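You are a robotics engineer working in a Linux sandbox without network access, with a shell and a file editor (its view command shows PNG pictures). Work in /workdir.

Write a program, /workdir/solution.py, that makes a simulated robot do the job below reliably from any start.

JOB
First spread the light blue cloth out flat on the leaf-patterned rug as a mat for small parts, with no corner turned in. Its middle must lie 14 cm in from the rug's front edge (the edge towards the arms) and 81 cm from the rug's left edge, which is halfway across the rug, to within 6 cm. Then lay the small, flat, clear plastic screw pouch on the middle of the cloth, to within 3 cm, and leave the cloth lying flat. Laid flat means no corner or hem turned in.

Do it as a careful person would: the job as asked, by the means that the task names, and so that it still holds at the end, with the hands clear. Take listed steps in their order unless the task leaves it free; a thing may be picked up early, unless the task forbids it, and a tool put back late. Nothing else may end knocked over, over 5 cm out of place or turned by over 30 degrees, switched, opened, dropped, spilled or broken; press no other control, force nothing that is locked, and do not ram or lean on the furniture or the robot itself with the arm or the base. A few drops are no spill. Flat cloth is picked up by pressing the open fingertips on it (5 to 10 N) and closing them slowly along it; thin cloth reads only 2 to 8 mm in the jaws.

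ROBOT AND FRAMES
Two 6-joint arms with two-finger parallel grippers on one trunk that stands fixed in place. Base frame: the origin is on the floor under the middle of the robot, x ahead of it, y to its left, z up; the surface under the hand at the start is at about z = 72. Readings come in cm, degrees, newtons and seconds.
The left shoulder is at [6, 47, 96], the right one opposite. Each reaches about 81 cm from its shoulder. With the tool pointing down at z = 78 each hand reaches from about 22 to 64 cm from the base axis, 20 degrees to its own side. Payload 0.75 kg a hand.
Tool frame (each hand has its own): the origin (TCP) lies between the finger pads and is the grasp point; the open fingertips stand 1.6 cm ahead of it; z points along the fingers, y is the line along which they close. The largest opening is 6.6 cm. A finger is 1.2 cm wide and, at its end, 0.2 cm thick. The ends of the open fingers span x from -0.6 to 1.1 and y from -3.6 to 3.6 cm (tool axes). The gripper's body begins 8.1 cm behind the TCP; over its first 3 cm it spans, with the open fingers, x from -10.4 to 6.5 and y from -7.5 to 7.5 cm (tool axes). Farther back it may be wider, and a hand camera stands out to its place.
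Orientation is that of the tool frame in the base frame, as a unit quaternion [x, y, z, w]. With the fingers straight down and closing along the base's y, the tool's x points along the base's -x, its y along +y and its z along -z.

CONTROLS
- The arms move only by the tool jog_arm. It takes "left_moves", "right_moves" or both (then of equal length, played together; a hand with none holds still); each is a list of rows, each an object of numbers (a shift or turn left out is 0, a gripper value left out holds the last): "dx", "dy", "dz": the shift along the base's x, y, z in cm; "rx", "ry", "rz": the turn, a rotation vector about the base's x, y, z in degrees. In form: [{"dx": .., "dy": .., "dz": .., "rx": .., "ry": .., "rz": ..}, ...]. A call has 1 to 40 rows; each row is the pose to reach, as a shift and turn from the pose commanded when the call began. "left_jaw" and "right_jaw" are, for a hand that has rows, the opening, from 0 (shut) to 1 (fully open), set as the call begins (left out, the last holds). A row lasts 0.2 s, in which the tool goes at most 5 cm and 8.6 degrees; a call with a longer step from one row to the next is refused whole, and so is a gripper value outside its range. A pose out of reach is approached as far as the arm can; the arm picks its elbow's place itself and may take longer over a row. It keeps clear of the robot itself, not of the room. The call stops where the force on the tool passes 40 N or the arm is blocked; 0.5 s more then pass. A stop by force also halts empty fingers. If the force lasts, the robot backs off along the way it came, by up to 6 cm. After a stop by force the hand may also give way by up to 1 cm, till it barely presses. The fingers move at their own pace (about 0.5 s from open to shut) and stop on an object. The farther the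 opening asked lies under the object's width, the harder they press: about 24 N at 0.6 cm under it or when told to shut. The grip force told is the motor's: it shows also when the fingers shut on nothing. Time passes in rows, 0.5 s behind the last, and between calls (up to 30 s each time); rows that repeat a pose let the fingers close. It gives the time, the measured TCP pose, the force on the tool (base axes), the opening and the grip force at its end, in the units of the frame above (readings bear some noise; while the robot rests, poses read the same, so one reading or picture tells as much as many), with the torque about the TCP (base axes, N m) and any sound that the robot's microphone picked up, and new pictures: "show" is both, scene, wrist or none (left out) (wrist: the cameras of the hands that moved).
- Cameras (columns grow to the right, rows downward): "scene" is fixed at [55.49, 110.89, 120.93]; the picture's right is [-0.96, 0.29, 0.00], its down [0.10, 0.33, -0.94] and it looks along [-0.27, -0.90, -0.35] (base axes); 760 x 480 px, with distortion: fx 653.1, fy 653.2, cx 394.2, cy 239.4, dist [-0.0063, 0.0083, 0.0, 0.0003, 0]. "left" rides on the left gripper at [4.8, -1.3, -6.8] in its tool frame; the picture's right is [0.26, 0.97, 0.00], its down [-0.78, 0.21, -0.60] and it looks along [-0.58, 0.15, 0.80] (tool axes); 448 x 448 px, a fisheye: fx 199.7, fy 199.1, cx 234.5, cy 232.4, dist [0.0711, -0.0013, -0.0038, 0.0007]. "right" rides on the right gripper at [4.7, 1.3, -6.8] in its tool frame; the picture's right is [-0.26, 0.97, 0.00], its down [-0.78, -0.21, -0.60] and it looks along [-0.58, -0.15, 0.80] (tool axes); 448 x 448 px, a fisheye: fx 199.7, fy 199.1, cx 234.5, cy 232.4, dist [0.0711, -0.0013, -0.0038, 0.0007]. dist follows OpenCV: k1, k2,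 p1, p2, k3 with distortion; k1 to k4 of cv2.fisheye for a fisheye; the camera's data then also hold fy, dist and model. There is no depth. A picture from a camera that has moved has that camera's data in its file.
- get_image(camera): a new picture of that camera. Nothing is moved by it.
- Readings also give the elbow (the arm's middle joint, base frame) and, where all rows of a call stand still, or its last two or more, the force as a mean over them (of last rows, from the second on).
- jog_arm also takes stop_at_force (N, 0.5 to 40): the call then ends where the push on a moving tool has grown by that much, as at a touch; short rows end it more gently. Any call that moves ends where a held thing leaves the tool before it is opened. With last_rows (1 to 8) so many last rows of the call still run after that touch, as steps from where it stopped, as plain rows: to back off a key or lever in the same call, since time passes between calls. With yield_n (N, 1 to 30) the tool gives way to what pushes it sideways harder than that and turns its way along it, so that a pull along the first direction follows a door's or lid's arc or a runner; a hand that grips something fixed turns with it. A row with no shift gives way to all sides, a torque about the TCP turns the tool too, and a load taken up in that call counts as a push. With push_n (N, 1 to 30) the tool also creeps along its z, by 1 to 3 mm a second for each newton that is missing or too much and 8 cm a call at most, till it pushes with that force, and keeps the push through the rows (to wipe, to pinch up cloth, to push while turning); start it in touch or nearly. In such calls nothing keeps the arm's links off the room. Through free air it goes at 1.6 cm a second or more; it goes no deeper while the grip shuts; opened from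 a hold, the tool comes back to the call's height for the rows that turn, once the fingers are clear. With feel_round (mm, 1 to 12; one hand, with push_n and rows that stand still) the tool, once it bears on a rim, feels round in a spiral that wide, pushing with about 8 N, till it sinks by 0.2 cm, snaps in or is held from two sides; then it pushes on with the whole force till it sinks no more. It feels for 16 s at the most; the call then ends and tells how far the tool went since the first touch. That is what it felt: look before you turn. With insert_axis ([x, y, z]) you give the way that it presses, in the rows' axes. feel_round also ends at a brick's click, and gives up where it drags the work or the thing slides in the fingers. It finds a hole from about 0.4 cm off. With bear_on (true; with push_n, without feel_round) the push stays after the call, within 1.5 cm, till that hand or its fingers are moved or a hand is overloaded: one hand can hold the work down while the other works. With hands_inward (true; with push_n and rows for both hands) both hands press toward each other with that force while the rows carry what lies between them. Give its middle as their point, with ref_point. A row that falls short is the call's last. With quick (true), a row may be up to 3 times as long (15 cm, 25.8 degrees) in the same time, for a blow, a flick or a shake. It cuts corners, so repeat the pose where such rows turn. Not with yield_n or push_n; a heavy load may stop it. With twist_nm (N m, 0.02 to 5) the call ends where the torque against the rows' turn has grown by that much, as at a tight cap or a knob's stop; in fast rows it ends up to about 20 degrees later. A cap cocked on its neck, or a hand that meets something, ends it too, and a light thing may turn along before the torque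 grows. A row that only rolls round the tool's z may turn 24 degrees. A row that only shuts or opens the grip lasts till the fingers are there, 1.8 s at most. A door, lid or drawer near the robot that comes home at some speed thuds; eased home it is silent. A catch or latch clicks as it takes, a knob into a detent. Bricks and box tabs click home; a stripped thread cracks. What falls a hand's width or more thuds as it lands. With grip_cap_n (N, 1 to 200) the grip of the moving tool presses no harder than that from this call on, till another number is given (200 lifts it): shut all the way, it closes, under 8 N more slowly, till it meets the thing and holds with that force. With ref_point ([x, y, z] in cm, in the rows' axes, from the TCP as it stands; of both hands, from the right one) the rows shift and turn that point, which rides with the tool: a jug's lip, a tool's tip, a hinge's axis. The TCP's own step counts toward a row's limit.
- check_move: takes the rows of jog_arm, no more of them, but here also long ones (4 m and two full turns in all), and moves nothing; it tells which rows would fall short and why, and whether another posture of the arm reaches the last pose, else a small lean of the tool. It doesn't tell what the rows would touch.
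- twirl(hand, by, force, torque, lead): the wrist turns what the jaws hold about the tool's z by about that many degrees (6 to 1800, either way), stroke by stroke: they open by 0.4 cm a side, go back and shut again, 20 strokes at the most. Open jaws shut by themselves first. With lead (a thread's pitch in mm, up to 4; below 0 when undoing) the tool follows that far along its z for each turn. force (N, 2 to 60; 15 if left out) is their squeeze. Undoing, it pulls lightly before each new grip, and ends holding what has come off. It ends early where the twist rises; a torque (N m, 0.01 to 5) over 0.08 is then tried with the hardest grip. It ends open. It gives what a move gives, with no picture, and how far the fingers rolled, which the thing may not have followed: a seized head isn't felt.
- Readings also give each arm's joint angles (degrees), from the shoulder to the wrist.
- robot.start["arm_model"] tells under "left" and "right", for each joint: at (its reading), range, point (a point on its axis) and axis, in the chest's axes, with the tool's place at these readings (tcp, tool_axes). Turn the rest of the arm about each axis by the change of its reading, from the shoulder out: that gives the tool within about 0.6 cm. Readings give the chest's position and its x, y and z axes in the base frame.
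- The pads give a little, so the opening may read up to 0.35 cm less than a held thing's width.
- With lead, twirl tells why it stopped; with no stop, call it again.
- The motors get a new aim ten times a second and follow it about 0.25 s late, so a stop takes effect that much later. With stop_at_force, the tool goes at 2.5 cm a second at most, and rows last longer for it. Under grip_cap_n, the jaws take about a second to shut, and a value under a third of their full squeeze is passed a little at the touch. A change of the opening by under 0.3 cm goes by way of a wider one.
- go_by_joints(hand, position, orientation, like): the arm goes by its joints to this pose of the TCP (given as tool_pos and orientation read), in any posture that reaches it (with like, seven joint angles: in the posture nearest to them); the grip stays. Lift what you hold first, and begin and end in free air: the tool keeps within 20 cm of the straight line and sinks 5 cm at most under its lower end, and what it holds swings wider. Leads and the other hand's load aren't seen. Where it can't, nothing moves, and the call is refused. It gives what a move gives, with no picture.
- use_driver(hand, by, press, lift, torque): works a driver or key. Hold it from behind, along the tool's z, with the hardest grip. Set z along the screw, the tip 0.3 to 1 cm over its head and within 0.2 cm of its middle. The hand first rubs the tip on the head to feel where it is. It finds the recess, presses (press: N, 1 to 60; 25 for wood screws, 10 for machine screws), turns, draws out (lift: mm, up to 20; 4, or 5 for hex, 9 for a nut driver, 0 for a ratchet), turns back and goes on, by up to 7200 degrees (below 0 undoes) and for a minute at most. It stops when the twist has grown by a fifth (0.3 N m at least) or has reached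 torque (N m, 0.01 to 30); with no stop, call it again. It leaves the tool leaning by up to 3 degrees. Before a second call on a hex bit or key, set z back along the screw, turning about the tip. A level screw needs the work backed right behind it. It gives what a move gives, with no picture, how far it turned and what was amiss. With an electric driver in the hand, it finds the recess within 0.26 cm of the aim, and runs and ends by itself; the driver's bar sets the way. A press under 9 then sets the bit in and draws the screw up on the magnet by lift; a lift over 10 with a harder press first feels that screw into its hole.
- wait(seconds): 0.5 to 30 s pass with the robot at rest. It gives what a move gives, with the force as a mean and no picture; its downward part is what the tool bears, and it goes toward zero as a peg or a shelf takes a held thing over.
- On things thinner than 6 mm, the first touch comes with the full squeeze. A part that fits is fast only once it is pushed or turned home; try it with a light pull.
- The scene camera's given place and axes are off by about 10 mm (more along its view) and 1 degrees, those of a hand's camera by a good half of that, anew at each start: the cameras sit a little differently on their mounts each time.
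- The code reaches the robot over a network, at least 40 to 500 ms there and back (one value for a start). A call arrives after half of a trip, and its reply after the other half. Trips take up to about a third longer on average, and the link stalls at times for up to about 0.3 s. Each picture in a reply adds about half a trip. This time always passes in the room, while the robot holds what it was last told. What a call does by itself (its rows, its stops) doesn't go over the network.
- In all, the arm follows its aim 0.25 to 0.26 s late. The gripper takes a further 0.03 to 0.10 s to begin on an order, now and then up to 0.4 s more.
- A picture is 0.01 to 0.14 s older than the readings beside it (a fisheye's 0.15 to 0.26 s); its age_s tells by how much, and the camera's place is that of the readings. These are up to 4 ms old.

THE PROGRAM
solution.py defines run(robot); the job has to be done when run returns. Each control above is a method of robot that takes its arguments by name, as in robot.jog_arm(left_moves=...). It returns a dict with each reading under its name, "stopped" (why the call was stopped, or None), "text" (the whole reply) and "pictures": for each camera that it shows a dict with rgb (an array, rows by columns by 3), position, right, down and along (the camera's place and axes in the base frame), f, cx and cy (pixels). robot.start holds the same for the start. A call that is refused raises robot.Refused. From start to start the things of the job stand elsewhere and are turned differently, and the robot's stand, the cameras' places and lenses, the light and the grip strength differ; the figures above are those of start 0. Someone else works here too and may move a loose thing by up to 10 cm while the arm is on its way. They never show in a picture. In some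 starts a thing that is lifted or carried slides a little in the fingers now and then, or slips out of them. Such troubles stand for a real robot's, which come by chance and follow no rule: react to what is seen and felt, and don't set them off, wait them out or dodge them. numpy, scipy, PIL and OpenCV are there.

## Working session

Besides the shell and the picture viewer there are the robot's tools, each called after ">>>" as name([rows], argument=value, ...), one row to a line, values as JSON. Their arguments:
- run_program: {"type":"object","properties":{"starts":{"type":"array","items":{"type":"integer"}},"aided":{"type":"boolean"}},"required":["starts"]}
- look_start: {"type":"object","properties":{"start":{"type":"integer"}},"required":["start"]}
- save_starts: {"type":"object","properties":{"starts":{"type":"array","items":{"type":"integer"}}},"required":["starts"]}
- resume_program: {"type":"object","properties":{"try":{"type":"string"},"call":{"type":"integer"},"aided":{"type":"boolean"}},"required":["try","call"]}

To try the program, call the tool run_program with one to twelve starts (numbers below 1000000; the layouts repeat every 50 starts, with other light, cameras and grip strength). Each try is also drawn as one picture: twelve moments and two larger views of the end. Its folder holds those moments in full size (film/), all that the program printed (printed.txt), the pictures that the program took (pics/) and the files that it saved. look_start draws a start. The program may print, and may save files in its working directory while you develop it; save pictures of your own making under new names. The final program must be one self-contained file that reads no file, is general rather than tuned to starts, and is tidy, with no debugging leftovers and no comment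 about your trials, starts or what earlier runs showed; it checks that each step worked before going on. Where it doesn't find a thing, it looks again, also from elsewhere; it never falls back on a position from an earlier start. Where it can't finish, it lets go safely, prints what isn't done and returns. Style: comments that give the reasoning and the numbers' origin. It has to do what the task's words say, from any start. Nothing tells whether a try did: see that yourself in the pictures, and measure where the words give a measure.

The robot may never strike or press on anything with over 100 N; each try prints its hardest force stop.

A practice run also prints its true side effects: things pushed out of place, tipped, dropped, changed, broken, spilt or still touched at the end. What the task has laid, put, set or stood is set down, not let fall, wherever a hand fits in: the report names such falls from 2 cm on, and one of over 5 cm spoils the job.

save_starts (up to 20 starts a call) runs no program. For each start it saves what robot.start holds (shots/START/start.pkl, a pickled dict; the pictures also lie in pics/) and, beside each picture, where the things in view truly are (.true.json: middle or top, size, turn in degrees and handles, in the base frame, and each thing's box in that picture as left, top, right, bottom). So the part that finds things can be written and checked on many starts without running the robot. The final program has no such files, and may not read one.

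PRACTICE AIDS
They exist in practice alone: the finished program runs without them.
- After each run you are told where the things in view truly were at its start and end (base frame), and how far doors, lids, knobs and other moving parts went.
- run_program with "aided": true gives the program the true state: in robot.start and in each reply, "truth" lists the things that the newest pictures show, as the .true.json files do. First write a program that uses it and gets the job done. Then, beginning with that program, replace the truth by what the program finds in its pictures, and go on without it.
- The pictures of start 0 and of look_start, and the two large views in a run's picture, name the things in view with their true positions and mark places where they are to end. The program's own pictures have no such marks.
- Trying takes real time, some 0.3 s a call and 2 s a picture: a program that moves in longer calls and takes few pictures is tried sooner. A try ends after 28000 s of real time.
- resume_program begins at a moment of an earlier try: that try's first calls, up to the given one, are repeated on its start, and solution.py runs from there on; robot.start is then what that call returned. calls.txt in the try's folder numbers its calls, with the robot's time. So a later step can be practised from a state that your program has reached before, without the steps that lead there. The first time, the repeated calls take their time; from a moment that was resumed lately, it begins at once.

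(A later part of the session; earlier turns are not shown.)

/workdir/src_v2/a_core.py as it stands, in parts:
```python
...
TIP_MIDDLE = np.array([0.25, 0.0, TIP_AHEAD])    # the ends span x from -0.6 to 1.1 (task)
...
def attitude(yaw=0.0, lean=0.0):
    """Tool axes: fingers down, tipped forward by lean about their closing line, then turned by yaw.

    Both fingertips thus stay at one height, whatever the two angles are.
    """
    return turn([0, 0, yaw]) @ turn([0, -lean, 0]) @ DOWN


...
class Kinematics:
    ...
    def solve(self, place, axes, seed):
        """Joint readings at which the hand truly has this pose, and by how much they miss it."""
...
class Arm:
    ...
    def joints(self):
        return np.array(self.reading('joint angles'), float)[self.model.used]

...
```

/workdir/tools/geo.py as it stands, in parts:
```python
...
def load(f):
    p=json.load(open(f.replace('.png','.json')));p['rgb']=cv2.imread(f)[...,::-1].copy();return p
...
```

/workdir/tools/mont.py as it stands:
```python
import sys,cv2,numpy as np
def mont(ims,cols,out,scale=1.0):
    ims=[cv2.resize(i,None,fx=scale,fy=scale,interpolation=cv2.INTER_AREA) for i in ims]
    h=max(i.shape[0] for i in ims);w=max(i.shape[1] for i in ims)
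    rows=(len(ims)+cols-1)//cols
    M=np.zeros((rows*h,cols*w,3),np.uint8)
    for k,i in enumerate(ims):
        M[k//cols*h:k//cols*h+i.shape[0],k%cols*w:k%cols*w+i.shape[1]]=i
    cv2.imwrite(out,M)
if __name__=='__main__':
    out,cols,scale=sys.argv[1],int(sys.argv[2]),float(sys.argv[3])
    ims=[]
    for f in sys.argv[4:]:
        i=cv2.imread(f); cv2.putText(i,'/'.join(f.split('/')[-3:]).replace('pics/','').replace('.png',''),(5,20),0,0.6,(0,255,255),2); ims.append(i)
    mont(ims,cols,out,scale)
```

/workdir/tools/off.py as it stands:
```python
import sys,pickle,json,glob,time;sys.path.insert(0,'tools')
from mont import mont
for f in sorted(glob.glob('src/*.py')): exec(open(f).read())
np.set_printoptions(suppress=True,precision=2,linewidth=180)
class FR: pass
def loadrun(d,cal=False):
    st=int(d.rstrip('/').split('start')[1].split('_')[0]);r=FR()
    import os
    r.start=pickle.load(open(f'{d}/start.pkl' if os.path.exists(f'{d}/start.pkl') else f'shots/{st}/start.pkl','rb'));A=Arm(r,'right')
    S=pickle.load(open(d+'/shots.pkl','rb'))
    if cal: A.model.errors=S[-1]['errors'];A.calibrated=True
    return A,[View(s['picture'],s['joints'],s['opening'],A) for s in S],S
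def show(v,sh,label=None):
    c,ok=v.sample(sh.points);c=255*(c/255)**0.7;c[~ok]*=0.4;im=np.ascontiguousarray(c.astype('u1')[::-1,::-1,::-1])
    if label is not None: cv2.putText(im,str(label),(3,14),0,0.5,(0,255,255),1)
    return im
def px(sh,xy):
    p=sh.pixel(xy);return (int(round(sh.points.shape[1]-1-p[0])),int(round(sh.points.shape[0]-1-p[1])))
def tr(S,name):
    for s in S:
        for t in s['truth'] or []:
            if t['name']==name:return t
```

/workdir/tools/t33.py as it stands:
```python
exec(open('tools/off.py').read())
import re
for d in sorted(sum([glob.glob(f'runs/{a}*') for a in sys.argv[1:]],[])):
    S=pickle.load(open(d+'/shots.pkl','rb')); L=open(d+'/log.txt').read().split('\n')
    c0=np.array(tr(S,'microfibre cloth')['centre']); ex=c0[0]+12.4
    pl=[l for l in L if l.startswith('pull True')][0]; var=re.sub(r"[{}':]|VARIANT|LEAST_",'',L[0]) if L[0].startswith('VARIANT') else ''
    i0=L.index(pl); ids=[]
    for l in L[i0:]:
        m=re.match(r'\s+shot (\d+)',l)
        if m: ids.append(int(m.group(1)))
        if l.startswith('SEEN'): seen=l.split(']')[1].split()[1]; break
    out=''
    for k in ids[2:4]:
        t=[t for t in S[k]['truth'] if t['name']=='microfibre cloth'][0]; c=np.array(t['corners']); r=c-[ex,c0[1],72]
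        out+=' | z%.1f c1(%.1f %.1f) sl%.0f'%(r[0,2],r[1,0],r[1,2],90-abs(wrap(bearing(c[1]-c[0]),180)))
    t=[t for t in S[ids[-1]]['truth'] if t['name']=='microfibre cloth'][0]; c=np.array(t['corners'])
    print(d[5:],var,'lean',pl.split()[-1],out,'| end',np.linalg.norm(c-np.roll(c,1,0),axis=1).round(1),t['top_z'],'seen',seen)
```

>>> run_program(starts=[18,17,1,24,16,22,3,13], aided=true)

```text
start 18: the program ran to its end; ended at 230 s after 128 calls; force stops 0; side effects: none; picture: runs/020_start18/film.png
truly, at the start (base frame, cm): microfibre cloth middle [37.2, -18.2, 72.1]; rug front top [61.0, -17.0, 72.4], turned -90.0 degrees; screw bag middle [44.9, -59.5, 72.2], turned 75.0 degrees; dropper cap middle [69.3, 18.8, 78.9], turned 0.0 degrees; oil bottle middle [69.3, 18.8, 75.5], turned 0.0 degrees; alcohol pad middle [39.0, 40.0, 73.4], turned -90.0 degrees
truly, at the end (base frame, cm): microfibre cloth middle [61.8, -31.1, 72.5]; rug front top [61.0, -17.0, 72.4], turned -90.0 degrees; screw bag middle [62.3, -31.0, 72.8], turned -168.0 degrees; alcohol pad middle [39.0, 40.0, 73.4], turned -90.0 degrees; plastic spudger middle [31.0, 41.0, 72.2], turned -94.0 degrees; blue brush middle [27.0, 41.3, 72.3], turned -82.0 degrees; computer mouse middle [65.4, -60.9, 74.1], turned -94.0 degrees; solid state drive middle [37.0, -90.0, 72.7], turned -92.0 degrees
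truly, parts that move: laptop lid turns from 0 (shut) to 130 (open) degrees: -0 at the start, -0 to -0 on the way, -0 at the end; near controller right stick turns from -22 (shut) to 22 (open) degrees: -0 at the start, -0 to -0 on the way, -0 at the end; near controller left stick turns from -22 (shut) to 22 (open) degrees: -0 at the start, -0 to -0 on the way, -0 at the end; fan rotor turns from 0 (shut) to 360 (open) degrees: -0 at the start, -0 to -0 on the way, -0 at the end; lower case fan turns from 0 (shut) to 360 (open) degrees: 0 at the start, 0 to 0 on the way, 0 at the end
Done: the cloth lies flat on the rug, with the pouch on its middle.

start 17: the program ran to its end; ended at 225 s after 137 calls; force stops 0; side effects: none; picture: runs/020_start17/film.png
truly, at the start (base frame, cm): microfibre cloth middle [37.2, -23.2, 72.1]; rug front top [61.0, -22.0, 72.4], turned -90.0 degrees; screw bag middle [32.0, -67.2, 72.2], turned -51.0 degrees; dropper cap middle [69.3, 13.8, 78.9], turned 0.0 degrees; oil bottle middle [69.3, 13.8, 75.5], turned 0.0 degrees; alcohol pad middle [39.0, 35.0, 73.4], turned -90.0 degrees; memory module middle [84.4, -38.6, 91.6], turned -88.0 degrees; computer mouse middle [65.4, -65.9, 74.1], turned -94.0 degrees; blue brush middle [27.0, 36.3, 72.3], turned -82.0 degrees; plastic spudger middle [31.0, 36.0, 72.2], turned -94.0 degrees; laptop lid middle [84.3, -31.4, 89.9], turned to -0.0 degrees (shut 0.0, open 130.0)
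truly, at the end (base frame, cm): microfibre cloth middle [62.5, -35.1, 72.5]; rug front top [61.0, -22.0, 72.4], turned -90.0 degrees; screw bag middle [62.4, -35.2, 72.8], turned 12.0 degrees; alcohol pad middle [39.0, 35.0, 73.4], turned -90.0 degrees; plastic spudger middle [31.0, 36.0, 72.2], turned -94.0 degrees; blue brush middle [27.0, 36.3, 72.3], turned -82.0 degrees; computer mouse middle [65.4, -65.9, 74.1], turned -94.0 degrees; star pillow middle [56.3, 59.5, 75.5]
truly, parts that move: laptop lid turns from 0 (shut) to 130 (open) degrees: -0 at the start, -0 to -0 on the way, -0 at the end; near controller right stick turns from -22 (shut) to 22 (open) degrees: -0 at the start, -0 to -0 on the way, -0 at the end; near controller left stick turns from -22 (shut) to 22 (open) degrees: -0 at the start, -0 to -0 on the way, -0 at the end; fan rotor turns from 0 (shut) to 360 (open) degrees: -0 at the start, -0 to -0 on the way, -0 at the end
Done: the cloth lies flat on the rug, with the pouch on its middle.

start 1: the program ran to its end; ended at 299 s after 165 calls; force stops 0; side effects: none; picture: runs/020_start1/film.png
truly, at the start (base frame, cm): microfibre cloth middle [42.2, -18.2, 72.1]; rug front top [66.0, -17.0, 72.4], turned -90.0 degrees; screw bag middle [29.5, -55.0, 72.2], turned 67.0 degrees; computer mouse middle [70.4, -60.9, 74.1], turned -94.0 degrees
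truly, at the end (base frame, cm): microfibre cloth middle [67.0, -28.3, 72.5]; rug front top [66.0, -17.0, 72.4], turned -90.0 degrees; screw bag middle [67.0, -28.6, 72.8], turned -159.0 degrees; blue brush middle [32.0, 41.3, 72.3], turned -82.0 degrees; plastic spudger middle [36.0, 41.0, 72.2], turned -94.0 degrees; alcohol pad middle [44.0, 40.0, 73.4], turned -90.0 degrees; computer mouse middle [70.4, -60.9, 74.1], turned -94.0 degrees
truly, parts that move: laptop lid turns from 0 (shut) to 130 (open) degrees: -0 at the start, -0 to -0 on the way, -0 at the end; near controller right stick turns from -22 (shut) to 22 (open) degrees: -0 at the start, -0 to -0 on the way, -0 at the end; fan rotor turns from 0 (shut) to 360 (open) degrees: -0 at the start, -0 to -0 on the way, -0 at the end
Done: the cloth lies flat on the rug, with the pouch on its middle.

start 24: the program ran to its end; ended at 334 s after 232 calls; force stops 0; side effects: none; picture: runs/020_start24/film.png
truly, at the start (base frame, cm): microfibre cloth middle [32.2, -28.2, 72.1]; rug front top [56.0, -27.0, 72.4], turned -90.0 degrees; screw bag middle [26.6, -50.7, 72.2], turned -86.0 degrees; alcohol pad middle [34.0, 30.0, 73.4], turned -90.0 degrees; blue brush middle [22.0, 31.3, 72.3], turned -82.0 degrees; plastic spudger middle [26.0, 31.0, 72.2], turned -94.0 degrees; dropper cap middle [64.3, 8.8, 78.9], turned 0.0 degrees; oil bottle middle [64.3, 8.8, 75.5], turned 0.0 degrees
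truly, at the end (base frame, cm): microfibre cloth middle [30.2, -25.7, 72.1]; rug front top [56.0, -27.0, 72.4], turned -90.0 degrees; screw bag middle [26.6, -50.7, 72.2], turned -86.0 degrees; alcohol pad middle [34.0, 30.0, 73.4], turned -90.0 degrees; plastic spudger middle [26.0, 31.0, 72.2], turned -94.0 degrees; blue brush middle [22.0, 31.3, 72.3], turned -82.0 degrees; computer mouse middle [60.4, -70.9, 74.1], turned -94.0 degrees; star pillow middle [51.3, 54.5, 75.5]
truly, parts that move: laptop lid turns from 0 (shut) to 130 (open) degrees: -0 at the start, -0 to -0 on the way, -0 at the end; fan rotor turns from 0 (shut) to 360 (open) degrees: -0 at the start, -0 to -0 on the way, -0 at the end; near controller right stick turns from -22 (shut) to 22 (open) degrees: -0 at the start, -0 to -0 on the way, -0 at the end; near controller left stick turns from -22 (shut) to 22 (open) degrees: -0 at the start, -0 to -0 on the way, -0 at the end
Not done: the cloth is not spread in its place and the pouch not laid on it (the cloth does not lie flat in its place).

start 16: the program ran to its end; ended at 251 s after 150 calls; force stops 0; side effects: none; picture: runs/020_start16/film.png
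truly, at the start (base frame, cm): microfibre cloth middle [42.2, -28.2, 72.1]; rug front top [66.0, -27.0, 72.4], turned -90.0 degrees; screw bag middle [35.7, -48.3, 72.2], turned -148.0 degrees; alcohol pad middle [44.0, 30.0, 73.4], turned -90.0 degrees; blue brush middle [32.0, 31.3, 72.3], turned -82.0 degrees; plastic spudger middle [36.0, 31.0, 72.2], turned -94.0 degrees; dropper cap middle [74.3, 8.8, 78.9], turned 0.0 degrees
truly, at the end (base frame, cm): microfibre cloth middle [67.8, -39.1, 72.5]; rug front top [66.0, -27.0, 72.4], turned -90.0 degrees; screw bag middle [67.8, -39.1, 72.8], turned -174.0 degrees; blue brush middle [32.0, 31.3, 72.3], turned -82.0 degrees; plastic spudger middle [36.0, 31.0, 72.2], turned -94.0 degrees; alcohol pad middle [44.0, 30.0, 73.4], turned -90.0 degrees
truly, parts that move: near controller right stick turns from -22 (shut) to 22 (open) degrees: -0 at the start, -0 to -0 on the way, -0 at the end; laptop lid turns from 0 (shut) to 130 (open) degrees: -0 at the start, -0 to -0 on the way, -0 at the end; near controller left stick turns from -22 (shut) to 22 (open) degrees: -0 at the start, -0 to -0 on the way, -0 at the end; fan rotor turns from 0 (shut) to 360 (open) degrees: -0 at the start, -0 to -0 on the way, -0 at the end
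Done: the cloth lies flat on the rug, with the pouch on its middle.

start 22: the program ran to its end; ended at 203 s after 133 calls; force stops 0; side effects: none; picture: runs/020_start22/film.png
truly, at the start (base frame, cm): microfibre cloth middle [37.2, -28.2, 72.1]; rug front top [61.0, -27.0, 72.4], turned -90.0 degrees; screw bag middle [36.9, -43.9, 72.2], turned -127.0 degrees; blue brush middle [27.0, 31.3, 72.3], turned -82.0 degrees; alcohol pad middle [39.0, 30.0, 73.4], turned -90.0 degrees; plastic spudger middle [31.0, 31.0, 72.2], turned -94.0 degrees; dropper cap middle [69.3, 8.8, 78.9], turned 0.0 degrees; oil bottle middle [69.3, 8.8, 75.5], turned 0.0 degrees
truly, at the end (base frame, cm): microfibre cloth middle [62.7, -39.9, 72.5]; rug front top [61.0, -27.0, 72.4], turned -90.0 degrees; screw bag middle [62.3, -39.9, 72.8], turned -173.0 degrees; alcohol pad middle [39.0, 30.0, 73.4], turned -90.0 degrees; plastic spudger middle [31.0, 31.0, 72.2], turned -94.0 degrees; blue brush middle [27.0, 31.3, 72.3], turned -82.0 degrees; computer mouse middle [65.4, -70.9, 74.1], turned -94.0 degrees; star pillow middle [56.3, 54.5, 75.5]
truly, parts that move: laptop lid turns from 0 (shut) to 130 (open) degrees: -0 at the start, -0 to -0 on the way, -0 at the end; near controller right stick turns from -22 (shut) to 22 (open) degrees: -0 at the start, -0 to -0 on the way, -0 at the end; near controller left stick turns from -22 (shut) to 22 (open) degrees: -0 at the start, -0 to -0 on the way, -0 at the end; board power button slides from 0 (shut) to 1 (open) mm: -0 at the start, -0 to -0 on the way, -0 at the end; fan rotor turns from 0 (shut) to 360 (open) degrees: -0 at the start, -0 to -0 on the way, -0 at the end
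Done: the cloth lies flat on the rug, with the pouch on its middle.

start 3: the program ran to its end; ended at 375 s after 241 calls; force stops 0; side effects: none; picture: runs/020_start3/film.png
truly, at the start (base frame, cm): microfibre cloth middle [32.1, -28.2, 72.1]; rug front top [56.0, -27.0, 72.4], turned -90.0 degrees; screw bag middle [37.9, -67.2, 72.2], turned 112.0 degrees; alcohol pad middle [34.0, 30.0, 73.4], turned -90.0 degrees; blue brush middle [22.0, 31.3, 72.3], turned -82.0 degrees; plastic spudger middle [26.0, 31.0, 72.2], turned -94.0 degrees; dropper cap middle [64.3, 8.8, 78.9], turned 0.0 degrees; computer mouse middle [60.4, -70.9, 74.1], turned -94.0 degrees; oil bottle middle [64.3, 8.8, 75.5], turned 0.0 degrees; memory module middle [79.4, -43.6, 91.6], turned -88.0 degrees; board power button middle [80.2, -49.3, 91.6], slid to -0.0 (shut 0.0, open 0.1)
truly, at the end (base frame, cm): microfibre cloth middle [30.8, -26.4, 72.1]; rug front top [56.0, -27.0, 72.4], turned -90.0 degrees; screw bag middle [37.9, -67.2, 72.2], turned 112.0 degrees; alcohol pad middle [34.0, 30.0, 73.4], turned -90.0 degrees; plastic spudger middle [26.0, 31.0, 72.2], turned -94.0 degrees; blue brush middle [22.0, 31.3, 72.3], turned -82.0 degrees; computer mouse middle [60.4, -70.9, 74.1], turned -94.0 degrees; star pillow middle [51.3, 54.5, 75.5]
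truly, parts that move: board power button slides from 0 (shut) to 1 (open) mm: -0 at the start, -0 to -0 on the way, -0 at the end; laptop lid turns from 0 (shut) to 130 (open) degrees: -0 at the start, -0 to -0 on the way, -0 at the end; fan rotor turns from 0 (shut) to 360 (open) degrees: -0 at the start, -0 to -0 on the way, -0 at the end; near controller right stick turns from -22 (shut) to 22 (open) degrees: -0 at the start, -0 to -0 on the way, -0 at the end; near controller left stick turns from -22 (shut) to 22 (open) degrees: -0 at the start, -0 to -0 on the way, -0 at the end
Not done: the cloth is not spread in its place and the pouch not laid on it (the cloth does not lie flat in its place).

start 13: the program ran to its end; ended at 316 s after 153 calls; force stops 0; side effects: none; picture: runs/020_start13/film.png
truly, at the start (base frame, cm): microfibre cloth middle [42.2, -18.2, 72.1]; rug front top [66.0, -17.0, 72.4], turned -90.0 degrees; screw bag middle [51.0, -58.4, 72.2], turned -171.0 degrees; alcohol pad middle [44.0, 40.0, 73.4], turned -90.0 degrees; blue brush middle [32.0, 41.3, 72.3], turned -82.0 degrees; plastic spudger middle [36.0, 41.0, 72.2], turned -94.0 degrees
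truly, at the end (base frame, cm): microfibre cloth middle [67.2, -29.8, 72.5]; rug front top [66.0, -17.0, 72.4], turned -90.0 degrees; screw bag middle [66.6, -29.7, 72.8], turned -162.0 degrees; blue brush middle [32.0, 41.3, 72.3], turned -82.0 degrees; plastic spudger middle [36.0, 41.0, 72.2], turned -94.0 degrees; alcohol pad middle [44.0, 40.0, 73.4], turned -90.0 degrees; computer mouse middle [70.4, -60.9, 74.1], turned -94.0 degrees
truly, parts that move: laptop lid turns from 0 (shut) to 130 (open) degrees: -0 at the start, -0 to -0 on the way, -0 at the end; near controller right stick turns from -22 (shut) to 22 (open) degrees: -0 at the start, -0 to -0 on the way, -0 at the end; near controller left stick turns from -22 (shut) to 22 (open) degrees: -0 at the start, -0 to -0 on the way, -0 at the end; fan rotor turns from 0 (shut) to 360 (open) degrees: -0 at the start, -0 to -0 on the way, -0 at the end
Done: the cloth lies flat on the rug, with the pouch on its middle.
```

```bash
cd /workdir && python3 tools/sum.py 020; python3 tools/t33.py 020
```

```text
020_start1 t299 F31 cal 2 25 0.13 | cloth [-1.7  2. ] top 73.2 min 14.3 | bag 0.3 z72.8 | (0.3) Q (0.3) D (0.3) p (0.2) S (0.2) S (0.1) o o G4.75 o (0.3) o | Done
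020_start13 t316 F29 cal 2 21 0.11 | cloth [-1.5  0.5] top 72.9 min 14.6 | bag 0.6 z72.8 | (0.3) Q (0.4) D (0.4) p (0.4) S (0.3) S (0.2) o G4.75 o (0.5) o | Done
020_start16 t251 F24 cal 2 16 0.13 | cloth [-0.9  1.2] top 73.0 min 14.1 | bag 0.0 z72.8 | (0.5) Q (0.5) D (0.5) p (0.4) S (0.3) o o G4.72 o (0.6) o | Done
020_start17 t225 F26 cal 2 26 0.13 | cloth [-1.2  0.2] top 72.9 min 14.5 | bag 0.1 z72.8 | (0.4) Q (0.4) D (0.4) p (0.3) o o G4.77 o (0.7) o | Done
020_start18 t230 F27 cal 2 23 0.12 | cloth [-1.9 -0.8] top 73.0 min 14.4 | bag 0.5 z72.8 | (0.6) Q (0.5) D (0.4) p (0.3) o G4.77 o (0.3) o | Done
020_start22 t204 F24 cal 2 19 0.13 | cloth [-1.   0.4] top 72.9 min 14.6 | bag 0.4 z72.8 | (0.5) Q (0.3) D (0.2) p (0.1) o G4.73 o (0.3) o | Done
020_start24 t334 F20 cal 2 21 0.15 | cloth [-28.5  14.5] top 72.2 min 14.7 | bag 25.2 z72.2 | (0.5) Q (0.5) Q (0.5) Q (0.4) Q (0.5) Q (0.5) Q (0.4) Q (0.4) Q (0.6) Q (0.4) Q (0.5) Q (0.6) Q (0.5) Q (0.5) Q | Not done: the cloth is not spread in its place and the pouch not laid on it (the cloth does not lie flat in it
020_start3 t375 F21 cal 2 22 0.12 | cloth [-27.8  13.8] top 72.2 min 14.7 | bag 41.3 z72.2 | (0.5) Q (0.4) Q (0.4) Q (0.4) Q (0.4) Q (0.4) Q (0.5) Q (0.3) Q (0.3) Q (0.5) Q (0.4) Q (0.3) Q (0.6) Q (0.4) Q | Not done: the cloth is not spread in its place and the pouch not laid on it (the cloth does not lie flat in it
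020_start1  lean 38.0  | z3.0 c1(-9.8 0.1) sl31 | z3.6 c1(-6.6 0.1) sl50 | end [14.3 14.4 14.7 14.8] 73.2 seen 0.3
020_start13  lean 38.0  | z2.8 c1(-9.8 0.1) sl30 | z3.3 c1(-6.9 0.1) sl51 | end [14.3 14.4 14.6 14.8] 73.1 seen 0.4
020_start16  lean 38.0  | z3.1 c1(-9.4 0.1) sl29 | z3.2 c1(-6.0 0.1) sl46 | end [14.3 14.5 14.7 14.8] 73.1 seen 0.5
020_start17  lean 38.0  | z2.7 c1(-9.2 0.1) sl29 | z3.4 c1(-6.1 0.1) sl47 | end [14.4 14.7 14.8 14.2] 73.2 seen 0.4
020_start18  lean 38.0  | z2.3 c1(-9.5 0.1) sl28 | z3.0 c1(-6.1 0.1) sl46 | end [14.4 14.7 14.7 14.3] 73.0 seen 0.4
020_start22  lean 28.5  | z3.5 c1(-8.8 0.1) sl28 | z3.4 c1(-6.0 0.1) sl46 | end [14.6 14.7 14.7 14.5] 73.1 seen 0.2Traceback (most recent call last):
  File "/workdir/tools/t33.py", line 6, in <module>
    pl=[l for l in L if l.startswith('pull True')][0]; var=re.sub(r"[{}':]|VARIANT|LEAST_",'',L[0]) if L[0].startswith('VARIANT') else ''
       ~~~~~~~~~~~~~~~~~~~~~~~~~~~~~~~~~~~~~~~~~~~^^^
IndexError: list index out of range
```

```bash
cd /workdir && awk '/^square/{n++} n==1||n==2' runs/020_start24/log.txt | grep -v "shot" | cut -c1-150 | sed -n '1,1p;8,13p;16,34p'; grep -E "^square|^pull|^SEEN" runs/020_start1/log.txt runs/020_start13/log.txt | cut -c10-150
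```

```text
square [ 26.05 -22.49] 5.316887405149967 42.904780767073134
    t=55 n=2 tips=[ 25.96 -22.58  72.26] low=72.25 lean=0 roll=0.1 yaw=25 lag=[-0.09 -0.09  0.38] F=[0.2 0.7 6.8] w=0.02  
    t=56 n=2 tips=[ 25.98 -22.55  72.22] low=72.21 lean=0 roll=0.2 yaw=25 lag=[-0.08 -0.07  0.46] F=[ 0.3 -1.4  9. ] w=0.02  
    t=57 n=2 tips=[ 26.   -22.53  72.21] low=72.20 lean=1 roll=0.3 yaw=25 lag=[-0.06 -0.05  0.58] F=[-3.7 -3.7 14.1] w=0.02  
    t=60 n=16 tips=[ 25.01 -22.22  72.21] low=72.20 lean=1 roll=0.6 yaw=25 lag=[-0.01  0.01  0.  ] F=[-0.5  0.4 10.3] w=0.02  out of reach
    t=62 n=9 tips=[ 25.87 -21.16  74.2 ] low=74.15 lean=5 roll=2.2 yaw=25 lag=[-0.42 -0.57 -1.09] F=[ 7.8 11.2 -9.5] w=0.02  
    t=63 n=4 tips=[ 25.27 -21.99  79.02] low=78.99 lean=3 roll=1.2 yaw=25 lag=[-0.56 -0.78 -1.35] F=[ -1.9  -2.5 -11.1] w=0.02  
square [ 25.13 -22.1 ] 4.408498956429139 42.18505849466061
    t=69 n=13 tips=[ 25.2  -22.26  75.77] low=75.77 lean=0 roll=-0.1 yaw=26 lag=[ 0.07 -0.16  0.07] F=[3.7 2.3 5.6] w=0.0 {'jaw': 0.0} 
    t=71 n=5 tips=[ 25.09 -22.25  74.09] low=74.09 lean=0 roll=-0.2 yaw=26 lag=[-0.03 -0.14 -0.03] F=[2.1 0.1 6.5] w=0.0  
    t=72 n=4 tips=[ 25.02 -22.36  72.82] low=72.81 lean=0 roll=-0.3 yaw=26 lag=[-0.1  -0.24 -0.11] F=[-0.9 -1.   7. ] w=0.0  
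    t=73 n=2 tips=[ 24.96 -22.42  72.61] low=72.60 lean=1 roll=-0.3 yaw=26 lag=[-0.15 -0.3  -0.17] F=[-4.3 -3.1  7. ] w=0.0  
    t=74 n=2 tips=[ 25.01 -22.36  72.55] low=72.54 lean=0 roll=-0.2 yaw=26 lag=[-0.11 -0.24 -0.1 ] F=[-2.8 -2.5  6.6] w=0.0  
    t=75 n=2 tips=[ 24.98 -22.39  72.47] low=72.46 lean=1 roll=-0.2 yaw=26 lag=[-0.13 -0.27 -0.06] F=[-1.3 -3.6  6.5] w=0.0  
    t=76 n=2 tips=[ 24.94 -22.41  72.25] low=72.24 lean=1 roll=-0.3 yaw=26 lag=[-0.17 -0.29 -0.15] F=[-3.5 -4.3  7.5] w=0.0  
    t=77 n=2 tips=[ 24.97 -22.37  72.22] low=72.21 lean=1 roll=-0.2 yaw=26 lag=[-0.14 -0.25 -0.06] F=[-4.3 -5.7  8.8] w=0.0  
    t=78 n=2 tips=[ 25.05 -22.32  72.2 ] low=72.20 lean=0 roll=-0.1 yaw=26 lag=[-0.07 -0.2   0.04] F=[-3.2 -3.8 11.9] w=0.0  
    t=80 n=13 tips=[ 24.72 -21.98  72.21] low=72.21 lean=0 roll=-0.1 yaw=26 lag=[-0.01  0.01  0.  ] F=[-0.8 -1.1 10.2] w=0.0  out of reach
    t=82 n=9 tips=[ 25.56 -20.94  74.17] low=74.14 lean=4 roll=1.4 yaw=26 lag=[-0.41 -0.6  -1.09] F=[  5.5   5.6 -10.2] w=0.0  
    t=84 n=4 tips=[ 25.03 -21.68  78.94] low=78.93 lean=1 roll=0.2 yaw=26 lag=[-0.5  -0.69 -1.43] F=[-1.4 -2.9 -9.7] w=0.0  
    t=86 n=7 tips=[ 32.06 -26.86  91.02] low=91.01 lean=2 roll=-1.5 yaw=1 lag=[-0.42 -0.39 -1.35] F=[-1.6  0.3 -9.7] w=6.61 {'jaw': 6.6} 
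SEEN [ 31.83 -27.52] 219 0.5 [0.79 0.89 1.02 0.24]
start1/log.txt:SEEN [ 42.73 -19.81] 223 0.3 [0.77 0.85 1.   0.25]
start1/log.txt:square [ 35.93 -13.59] 5.12258316367694 42.70684549502198
start1/log.txt:SEEN [ 38.69 -18.48] 223 0.3 [0.77 0.91 1.02 0.3 ]
start1/log.txt:pull True [ 46.87 -24.44] 12.8 27 [ 68.49 -22.93] [-36.08 -16.29] [-26.08  -6.29] 38.0
start1/log.txt:SEEN [ 61.23 -21.55] 223 0.3 [0.82 0.89 0.96 0.3 ]
start1/log.txt:SEEN [ 62.24 -21.59] 225 0.2 [0.75 0.65 1.1  0.32]
start1/log.txt:pull False [ 60.54 -31.67] 0.9 15 [ 71.6  -38.72] [-99.6  -55.84] [14.39 14.39] 38.0
start1/log.txt:SEEN [ 62.53 -22.3 ] 226 0.2 [0.75 0.66 1.04 0.29]
start1/log.txt:pull False [ 61.7  -32.47] 0.5 14 [ 71.93 -38.72] [-94.61 -56.77] [14.39 14.39] 38.0
start1/log.txt:SEEN [ 67.2  -30.82] 226 0.1 [0.3  0.72 0.65 1.02]
start1/log.txt:SEEN [ 67.3  -30.64] 221 0.3 [0.37 0.54 0.68 0.92]
start13/log.txt:SEEN [ 41.78 -17.59] 222 0.3 [0.72 0.88 0.96 0.24]
start13/log.txt:square [ 34.79 -11.61] 5.271594294062564 43.51912552673946
start13/log.txt:SEEN [ 37.37 -16.75] 221 0.4 [0.78 0.89 0.92 0.27]
start13/log.txt:pull True [ 45.69 -22.48] 13.4 27 [ 67.24 -19.89] [-34.57 -13.57] [-24.57  -3.57] 38.0
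start13/log.txt:SEEN [ 59.89 -18.89] 221 0.4 [0.74 0.81 1.   0.26]
start13/log.txt:SEEN [ 60.48 -18.95] 222 0.4 [0.8  0.71 1.02 0.31]
start13/log.txt:pull False [ 58.87 -28.93] 1.5 17 [ 72.04 -36.02] [-99.15 -48.03] [16.7 16.7] 38.0
start13/log.txt:SEEN [ 61.34 -22.49] 222 0.3 [0.29 0.76 0.63 1.01]
start13/log.txt:pull False [ 63.16 -32.46] 0.6 12 [ 72.97 -35.08] [-79.64 -44.5 ] [16.7 16.7] 38.0
start13/log.txt:SEEN [ 66.84 -28.36] 222 0.2 [0.21 0.76 0.67 0.89]
start13/log.txt:SEEN [ 66.98 -28.81] 221 0.5 [0.28 0.78 0.67 0.89]
```

```bash
cd /workdir && for s in 1 13; do awk '/^pull False/{n++} n>=1' runs/020_start$s/log.txt | grep -B2 -A0 -E " n=[2-4][0-9] .* w=0.0[0-9]* *$" | cut -c1-140 | head -8; done;  for s in 1 13 16 17 18 22; do awk '/^square/{n++} n>=1' runs/020_start$s/log.txt | grep -B1 -m1 -E " n=1[4-9] .* w=0.[0-9]* *$" | cut -c1-140; done
```

```text
    t=196 n=2 tips=[ 61.8  -31.04  73.08] low=72.75 lean=37 roll=0.3 yaw=15 lag=[-0.63  0.01 -0.49] F=[-13.8  -4.5   9. ] w=0.01  
    t=197 n=2 tips=[ 61.93 -30.99  73.06] low=72.72 lean=37 roll=0.2 yaw=15 lag=[-0.51  0.05 -0.13] F=[-14.5  -4.   12.1] w=0.01  
    t=205 n=35 tips=[ 72.21 -38.09  73.11] low=72.77 lean=37 roll=-0.4 yaw=14 lag=[-0.38  0.66 -0.12] F=[-23.3   1.8   8.8] w=0.01  
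    t=189 n=2 tips=[ 58.95 -27.55  73.24] low=72.90 lean=37 roll=0.5 yaw=17 lag=[-0.5  -0.18  0.2 ] F=[-8.3 -3.3 10. ] w=0.02  
    t=190 n=2 tips=[ 59.1  -27.51  73.02] low=72.68 lean=37 roll=0.5 yaw=17 lag=[-0.32 -0.14  0.4 ] F=[-7.5 -2.9 11.8] w=0.02  
    t=202 n=47 tips=[ 72.6  -35.86  72.99] low=72.65 lean=39 roll=0.1 yaw=17 lag=[-0.46  0.11 -0.1 ] F=[-22.   -2.4   5.9] w=0.02  
--
    t=227 n=2 tips=[ 62.93 -31.15  73.18] low=72.84 lean=37 roll=0.4 yaw=17 lag=[-0.42 -0.13  0.1 ] F=[-8.8 -1.   8.3] w=0.0  
    t=228 n=2 tips=[ 63.03 -31.14  73.05] low=72.71 lean=38 roll=0.3 yaw=17 lag=[-0.34 -0.1   0.36] F=[-12.6  -1.5   9.7] w=0.0  
    t=236 n=33 tips=[ 73.18 -34.7   73.05] low=72.71 lean=38 roll=0.8 yaw=18 lag=[-0.27  0.34  0.35] F=[-22.5  -2.8   8.2] w=0.0  
    t=60 n=2 tips=[ 35.77 -13.68  72.24] low=72.23 lean=1 roll=0.4 yaw=24 lag=[-0.05 -0.19  0.87] F=[-5.  -6.2 11.2] w=0.0  
    t=64 n=16 tips=[ 31.3  -13.47  72.21] low=72.19 lean=2 roll=0.7 yaw=25 lag=[0.59 0.02 0.85] F=[12.1 10.9  7.6] w=0.0  
    t=70 n=2 tips=[ 34.82 -11.83  72.28] low=72.28 lean=1 roll=0.2 yaw=25 lag=[-0.01 -0.18  0.76] F=[-2.1 -2.3  8.9] w=0.01  
    t=74 n=16 tips=[ 30.16 -11.89  72.3 ] low=72.29 lean=1 roll=0.1 yaw=25 lag=[0.58 0.02 0.78] F=[9.7 9.7 7.5] w=0.01  
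    t=56 n=2 tips=[ 35.46 -23.09  72.28] low=72.28 lean=1 roll=0.2 yaw=20 lag=[-0.08 -0.12  0.59] F=[-0.3  0.   8.6] w=0.0  
    t=60 n=16 tips=[ 30.8  -23.07  72.27] low=72.26 lean=1 roll=0.7 yaw=20 lag=[ 0.52 -0.01  0.58] F=[11.5  6.4  7.2] w=0.0  
    t=56 n=2 tips=[ 31.4  -17.82  72.13] low=72.12 lean=0 roll=0.1 yaw=25 lag=[-0.09 -0.16  0.56] F=[-4.6 -4.9  9.1] w=0.01  
    t=60 n=16 tips=[ 26.63 -17.65  72.11] low=72.10 lean=1 roll=0.8 yaw=25 lag=[0.52 0.14 0.53] F=[11.2  9.2  6.5] w=0.01  
    t=62 n=2 tips=[ 29.81 -11.84  71.91] low=71.91 lean=0 roll=-0.1 yaw=28 lag=[ 0.   -0.12  0.47] F=[-2.3 -3.   9.4] w=0.0  
    t=66 n=16 tips=[ 24.91 -11.81  71.88] low=71.87 lean=1 roll=-0.1 yaw=27 lag=[0.58 0.22 0.43] F=[ 9.6 12.5  7.2] w=0.0  
    t=54 n=2 tips=[ 29.7  -22.28  72.13] low=72.12 lean=1 roll=0.2 yaw=23 lag=[-0.02 -0.11  0.49] F=[-1.8 -2.3 10.8] w=0.0  
    t=58 n=16 tips=[ 24.9  -22.17  72.11] low=72.09 lean=1 roll=0.3 yaw=23 lag=[0.45 0.22 0.48] F=[10.1  8.3  8.3] w=0.0  
```

```bash
cd /workdir && awk '/^pull False/{n++} n>=1' runs/020_start1/log.txt | grep " t=" | sed -n '2,8p;12,22p' | cut -c5-130
```

```text
t=162 n=5 tips=[ 60.21 -30.3   74.63] low=74.30 lean=38 roll=0.3 yaw=15 lag=[-0.54 -0.06  0.24] F=[-7.3 -3.   9.3] w=0.0  
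t=163 n=3 tips=[ 60.73 -30.16  74.54] low=74.20 lean=38 roll=0.3 yaw=15 lag=[-0.59  0.07  0.14] F=[-10.7  -6.6   7.9] w=0.0  
t=164 n=3 tips=[ 60.7 -30.3  73.6] low=73.26 lean=38 roll=-0.1 yaw=15 lag=[-0.63 -0.06  0.08] F=[-9.9 -4.1 10. ] w=0.0  
t=166 n=2 tips=[ 60.76 -30.33  73.23] low=72.89 lean=38 roll=-0.1 yaw=15 lag=[-0.59 -0.09  0.1 ] F=[-10.   -3.8  11.5] w=0.0  
t=167 n=2 tips=[ 60.97 -30.3   73.19] low=72.85 lean=38 roll=-0.0 yaw=15 lag=[-0.4  -0.05  0.45] F=[-8.5 -3.8 11.6] w=0.0  
t=168 n=2 tips=[ 61.14 -30.24  73.19] low=72.85 lean=39 roll=0.1 yaw=15 lag=[-0.25  0.01  0.83] F=[-11.3  -5.3  15.6] w=0.0  
t=172 n=37 tips=[ 62.02 -31.2   73.22] low=72.87 lean=39 roll=-0.2 yaw=15 lag=[0.01 0.   0.  ] F=[-2.6  0.   8. ] w=0.0  out o
t=180 n=7 tips=[ 62.8  -30.01  91.55] low=91.40 lean=16 roll=-0.2 yaw=-0 lag=[-0.33 -0.08 -0.84] F=[-26.2  -9.   -4.5] w=6.6 {
t=183 n=6 tips=[ 57.9  -22.53  91.59] low=91.49 lean=11 roll=-0.5 yaw=0 lag=[-0.34 -0.09 -0.81] F=[-25.1 -13.5  -5.6] w=6.6 {'
t=188 n=14 tips=[ 61.51 -30.9   75.73] low=75.40 lean=37 roll=0.0 yaw=15 lag=[-0.27  0.17 -0.35] F=[1.6 0.2 6.8] w=0.01 {'jaw'
t=190 n=3 tips=[ 61.41 -30.95  74.91] low=74.57 lean=37 roll=0.1 yaw=15 lag=[-0.37  0.09 -0.37] F=[-1.1  0.2  6.3] w=0.01  
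t=191 n=2 tips=[ 61.54 -31.14  74.54] low=74.21 lean=37 roll=0.2 yaw=15 lag=[-0.63  0.01 -0.73] F=[-16.1  -4.2   6.1] w=0.01  
t=192 n=2 tips=[ 61.8  -31.09  74.53] low=74.19 lean=37 roll=0.3 yaw=15 lag=[-0.66 -0.   -0.75] F=[-16.5  -3.7   4.5] w=0.01  
t=193 n=3 tips=[ 61.69 -31.11  73.65] low=73.32 lean=37 roll=0.2 yaw=15 lag=[-0.74 -0.03 -0.72] F=[-11.2  -3.2   6.3] w=0.01  
t=195 n=2 tips=[ 61.68 -31.11  73.21] low=72.89 lean=36 roll=0.2 yaw=15 lag=[-0.75 -0.05 -0.76] F=[-12.9  -4.1   7.4] w=0.01  
t=196 n=2 tips=[ 61.8  -31.04  73.08] low=72.75 lean=37 roll=0.3 yaw=15 lag=[-0.63  0.01 -0.49] F=[-13.8  -4.5   9. ] w=0.01  
t=197 n=2 tips=[ 61.93 -30.99  73.06] low=72.72 lean=37 roll=0.2 yaw=15 lag=[-0.51  0.05 -0.13] F=[-14.5  -4.   12.1] w=0.01  
t=205 n=35 tips=[ 72.21 -38.09  73.11] low=72.77 lean=37 roll=-0.4 yaw=14 lag=[-0.38  0.66 -0.12] F=[-23.3   1.8   8.8] w=0.01
```

```bash
cd /workdir && ls runs/020_start1; grep -n -E " 1(6[6-9]|7[0-9])\.[0-9]" runs/020_start1/calls.txt | cut -c1-260 | head; grep -c "out of reach" runs/01[6-9]*/log.txt runs/020*/log.txt | grep -v ":0"; python3 - <<'EOF'
exec(open('tools/off.py').read())
A,V,S=loadrun('runs/020_start1',True)
print(A.model.limits.T)
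for p in ([61.1,-30.2,72.4],[62,-31.2,72.4],[66,-35,72.4],[72,-38,72.4]):
    ax=attitude(15,38); print(A.model.solve(np.array(p)-ax@TIP_MIDDLE,ax,A.joints()))
EOF
```

```text
calls.txt
film
film.png
log.txt
pics
printed.txt
shots.pkl
solution.py
start.pkl
90:90 166.6 s jog_arm
91:91 167.9 s jog_arm
92:92 170.6 s jog_arm
93:93 171.5 s go_by_joints
94:94 174.3 s jog_arm
95:95 175.6 s jog_arm
96:96 177.6 s jog_arm
97:97 179.8 s jog_arm
runs/020_start1/log.txt:1
runs/020_start24/log.txt:14
runs/020_start3/log.txt:14
[[-175. -104.    2. -175. -105. -175.]
 [ 175.   70.  178.  175.  126.  175.]]
(array([ 17.52,  45.73,  95.09, -47.55,   1.1 ,  55.92]), 6.62122893316812e-13)
(array([ 15.97,  46.43,  93.46, -10.28,   1.31,  17.44]), 2.111371058986414e-12)
(array([ 10.32,  50.42,  84.35,  27.64,   6.99, -24.75]), 2.7163952937882336e-12)
(array([  6.01,  59.45,  64.56,  23.03,  18.26, -22.84]), 3.195898663477199e-14)
```

```bash
cd /workdir && python3 - <<'EOF'
import pickle,numpy as np,glob
for d in ['020_start1','020_start13','020_start17','020_start22','017_start8','016_start1']:
    S=pickle.load(open(f'runs/{d}/shots.pkl','rb'))
    print(d,' '.join('%d/%d'%(s['joints'][3],s['joints'][4]) for s in S[9:]), '| err',S[-1]['errors'][3:6].round(1))
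EOF
grep -B3 -A2 "stopped in" runs/017_start8/log.txt runs/016_start1/log.txt | cut -c10-330
```

```text
020_start1 5/80 5/75 -55/42 -59/40 -67/28 -57/16 -29/20 -32/32 -33/31 1/80 1/79 0/68 0/76 0/67 6/51 33/28 6/50 -31/38 -35/34 5/29 5/31 0/62 0/68 0/64 | err [-5.9  0.8 -0.5]
020_start13 24/65 -2/82 -2/78 -63/45 -67/43 -74/30 -64/18 -36/21 -40/34 -41/33 -6/84 -6/83 -8/69 -7/82 -8/69 -1/72 53/18 66/16 -1/30 -1/29 -8/65 -8/69 -8/65 | err [ 2.4 -1.2  4.2]
020_start17 1/77 1/74 -68/42 -74/41 -88/29 -93/17 -53/15 -50/31 -46/46 -43/59 -44/58 -3/62 -3/62 2/60 -14/18 2/60 -22/22 -33/15 2/48 2/46 -3/55 -3/61 -3/55 | err [-1.9 -3.1 -0.6]
020_start22 0/69 0/66 -64/28 -78/25 -73/17 -42/9 -18/15 -30/26 -34/38 -35/47 -35/47 -4/53 -4/53 0/54 19/23 29/16 0/48 0/47 -4/47 -4/53 -4/47 | err [ 0.5  1.3 -0.9]
017_start8 0/62 -59/31 -67/28 -55/22 -39/20 -33/27 -27/33 -29/33 -5/47 -3/50 0/54 9/27 12/19 -2/59 3/30 5/22 -2/57 -2/54 -6/44 -6/48 -7/44 | err [ 1.   0.5 -0.5]
016_start1 5/72 -44/44 -47/41 -44/33 -34/30 -30/38 -25/46 -25/45 0/63 0/63 6/52 27/28 39/20 6/65 5/69 -1/56 0/61 0/57 | err [-5.9  0.7 -0.5]
start8/log.txt-    t=150 n=6 tips=[ 35.51 -48.39  72.19] low=72.14 lean=5 roll=0.6 yaw=46 lag=[-0.01  0.09  0.55] F=[-3.3 -1.5  8. ] w=4.76 {'jaw': 0.0, 'grip_cap_n': 12.0} 
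start8/log.txt-    t=152 n=6 tips=[ 36.08 -48.47  72.89] low=72.83 lean=6 roll=-0.6 yaw=47 lag=[-0.86  0.15 -0.69] F=[ 3.9 -0.7 -9.9] w=4.76  
start8/log.txt-    t=153 n=3 tips=[ 36.49 -48.44  73.42] low=73.35 lean=7 roll=-1.3 yaw=47 lag=[-0.87  0.21 -0.76] F=[  2.4   0.8 -12. ] w=4.76  
start8/log.txt:    t=155 n=8 tips=[ 41.7  -46.53  74.18] low=74.12 lean=6 roll=0.2 yaw=34 lag=[0. 0. 0.] F=[12.5  0.7 -5.8] w=3.27  stopped in row 7 (right hand): the held thing left the tool; the commanded pose is now the measured one
start8/log.txt-    t=157 n=5 tips=[ 41.19 -46.58  79.81] low=79.76 lean=5 roll=0.8 yaw=34 lag=[-0.49 -0.06 -0.6 ] F=[ -2.    0.7 -11.1] w=0.0  
start8/log.txt-    t=159 n=7 tips=[ 46.68 -46.56  86.99] low=86.98 lean=2 roll=-1.2 yaw=-0 lag=[-0.04 -0.22  0.61] F=[-16.3  -1.1  -0.6] w=6.59 {'jaw': 6.6} 

start1/log.txt-    shot 22 TRUE cloth [66.1, -29.4, 72.5] top 72.8 sides [14.7 14.8 14.7 14.8] z [72.8 72.5 72.5 72.6] TRUE bag [65.5, -29.6, 73.9] yaw 16.0 tilt 0
start1/log.txt-close {'middle': array([ 65.45, -31.95]), 'yaw': 14.0362015, 'length': 5.626818, 'width': 4.9962354, 'misfit': 0.3105477}
start1/log.txt-    t=177 n=4 tips=[ 67.05 -31.59  74.47] low=74.38 lean=9 roll=0.2 yaw=14 lag=[-0.39 -0.28 -0.03] F=[-36.4  -9.6   4.1] w=4.72  
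start1/log.txt:    t=178 n=3 tips=[ 67.16 -31.65  74.55] low=74.45 lean=10 roll=-0.1 yaw=14 lag=[0. 0. 0.] F=[-17.8  -5.6   0.3] w=4.72  stopped in row 3 (right hand): the force on the tool passed its limit at 40 N (the readings are from after the stop); the commanded pose is now the measured one
start1/log.txt-    t=179 n=2 tips=[ 67.15 -31.54  74.54] low=74.45 lean=10 roll=0.3 yaw=14 lag=[0.  0.1 0. ] F=[19.4  5.7 -1. ] w=5.13 {'jaw': 5.1} 
start1/log.txt-    t=180 n=2 tips=[ 67.14 -31.6   74.54] low=74.45 lean=10 roll=0.0 yaw=14 lag=[-0.01  0.04  0.  ] F=[13.5  3.2 -0.4] w=5.53 {'jaw': 5.5} 
```

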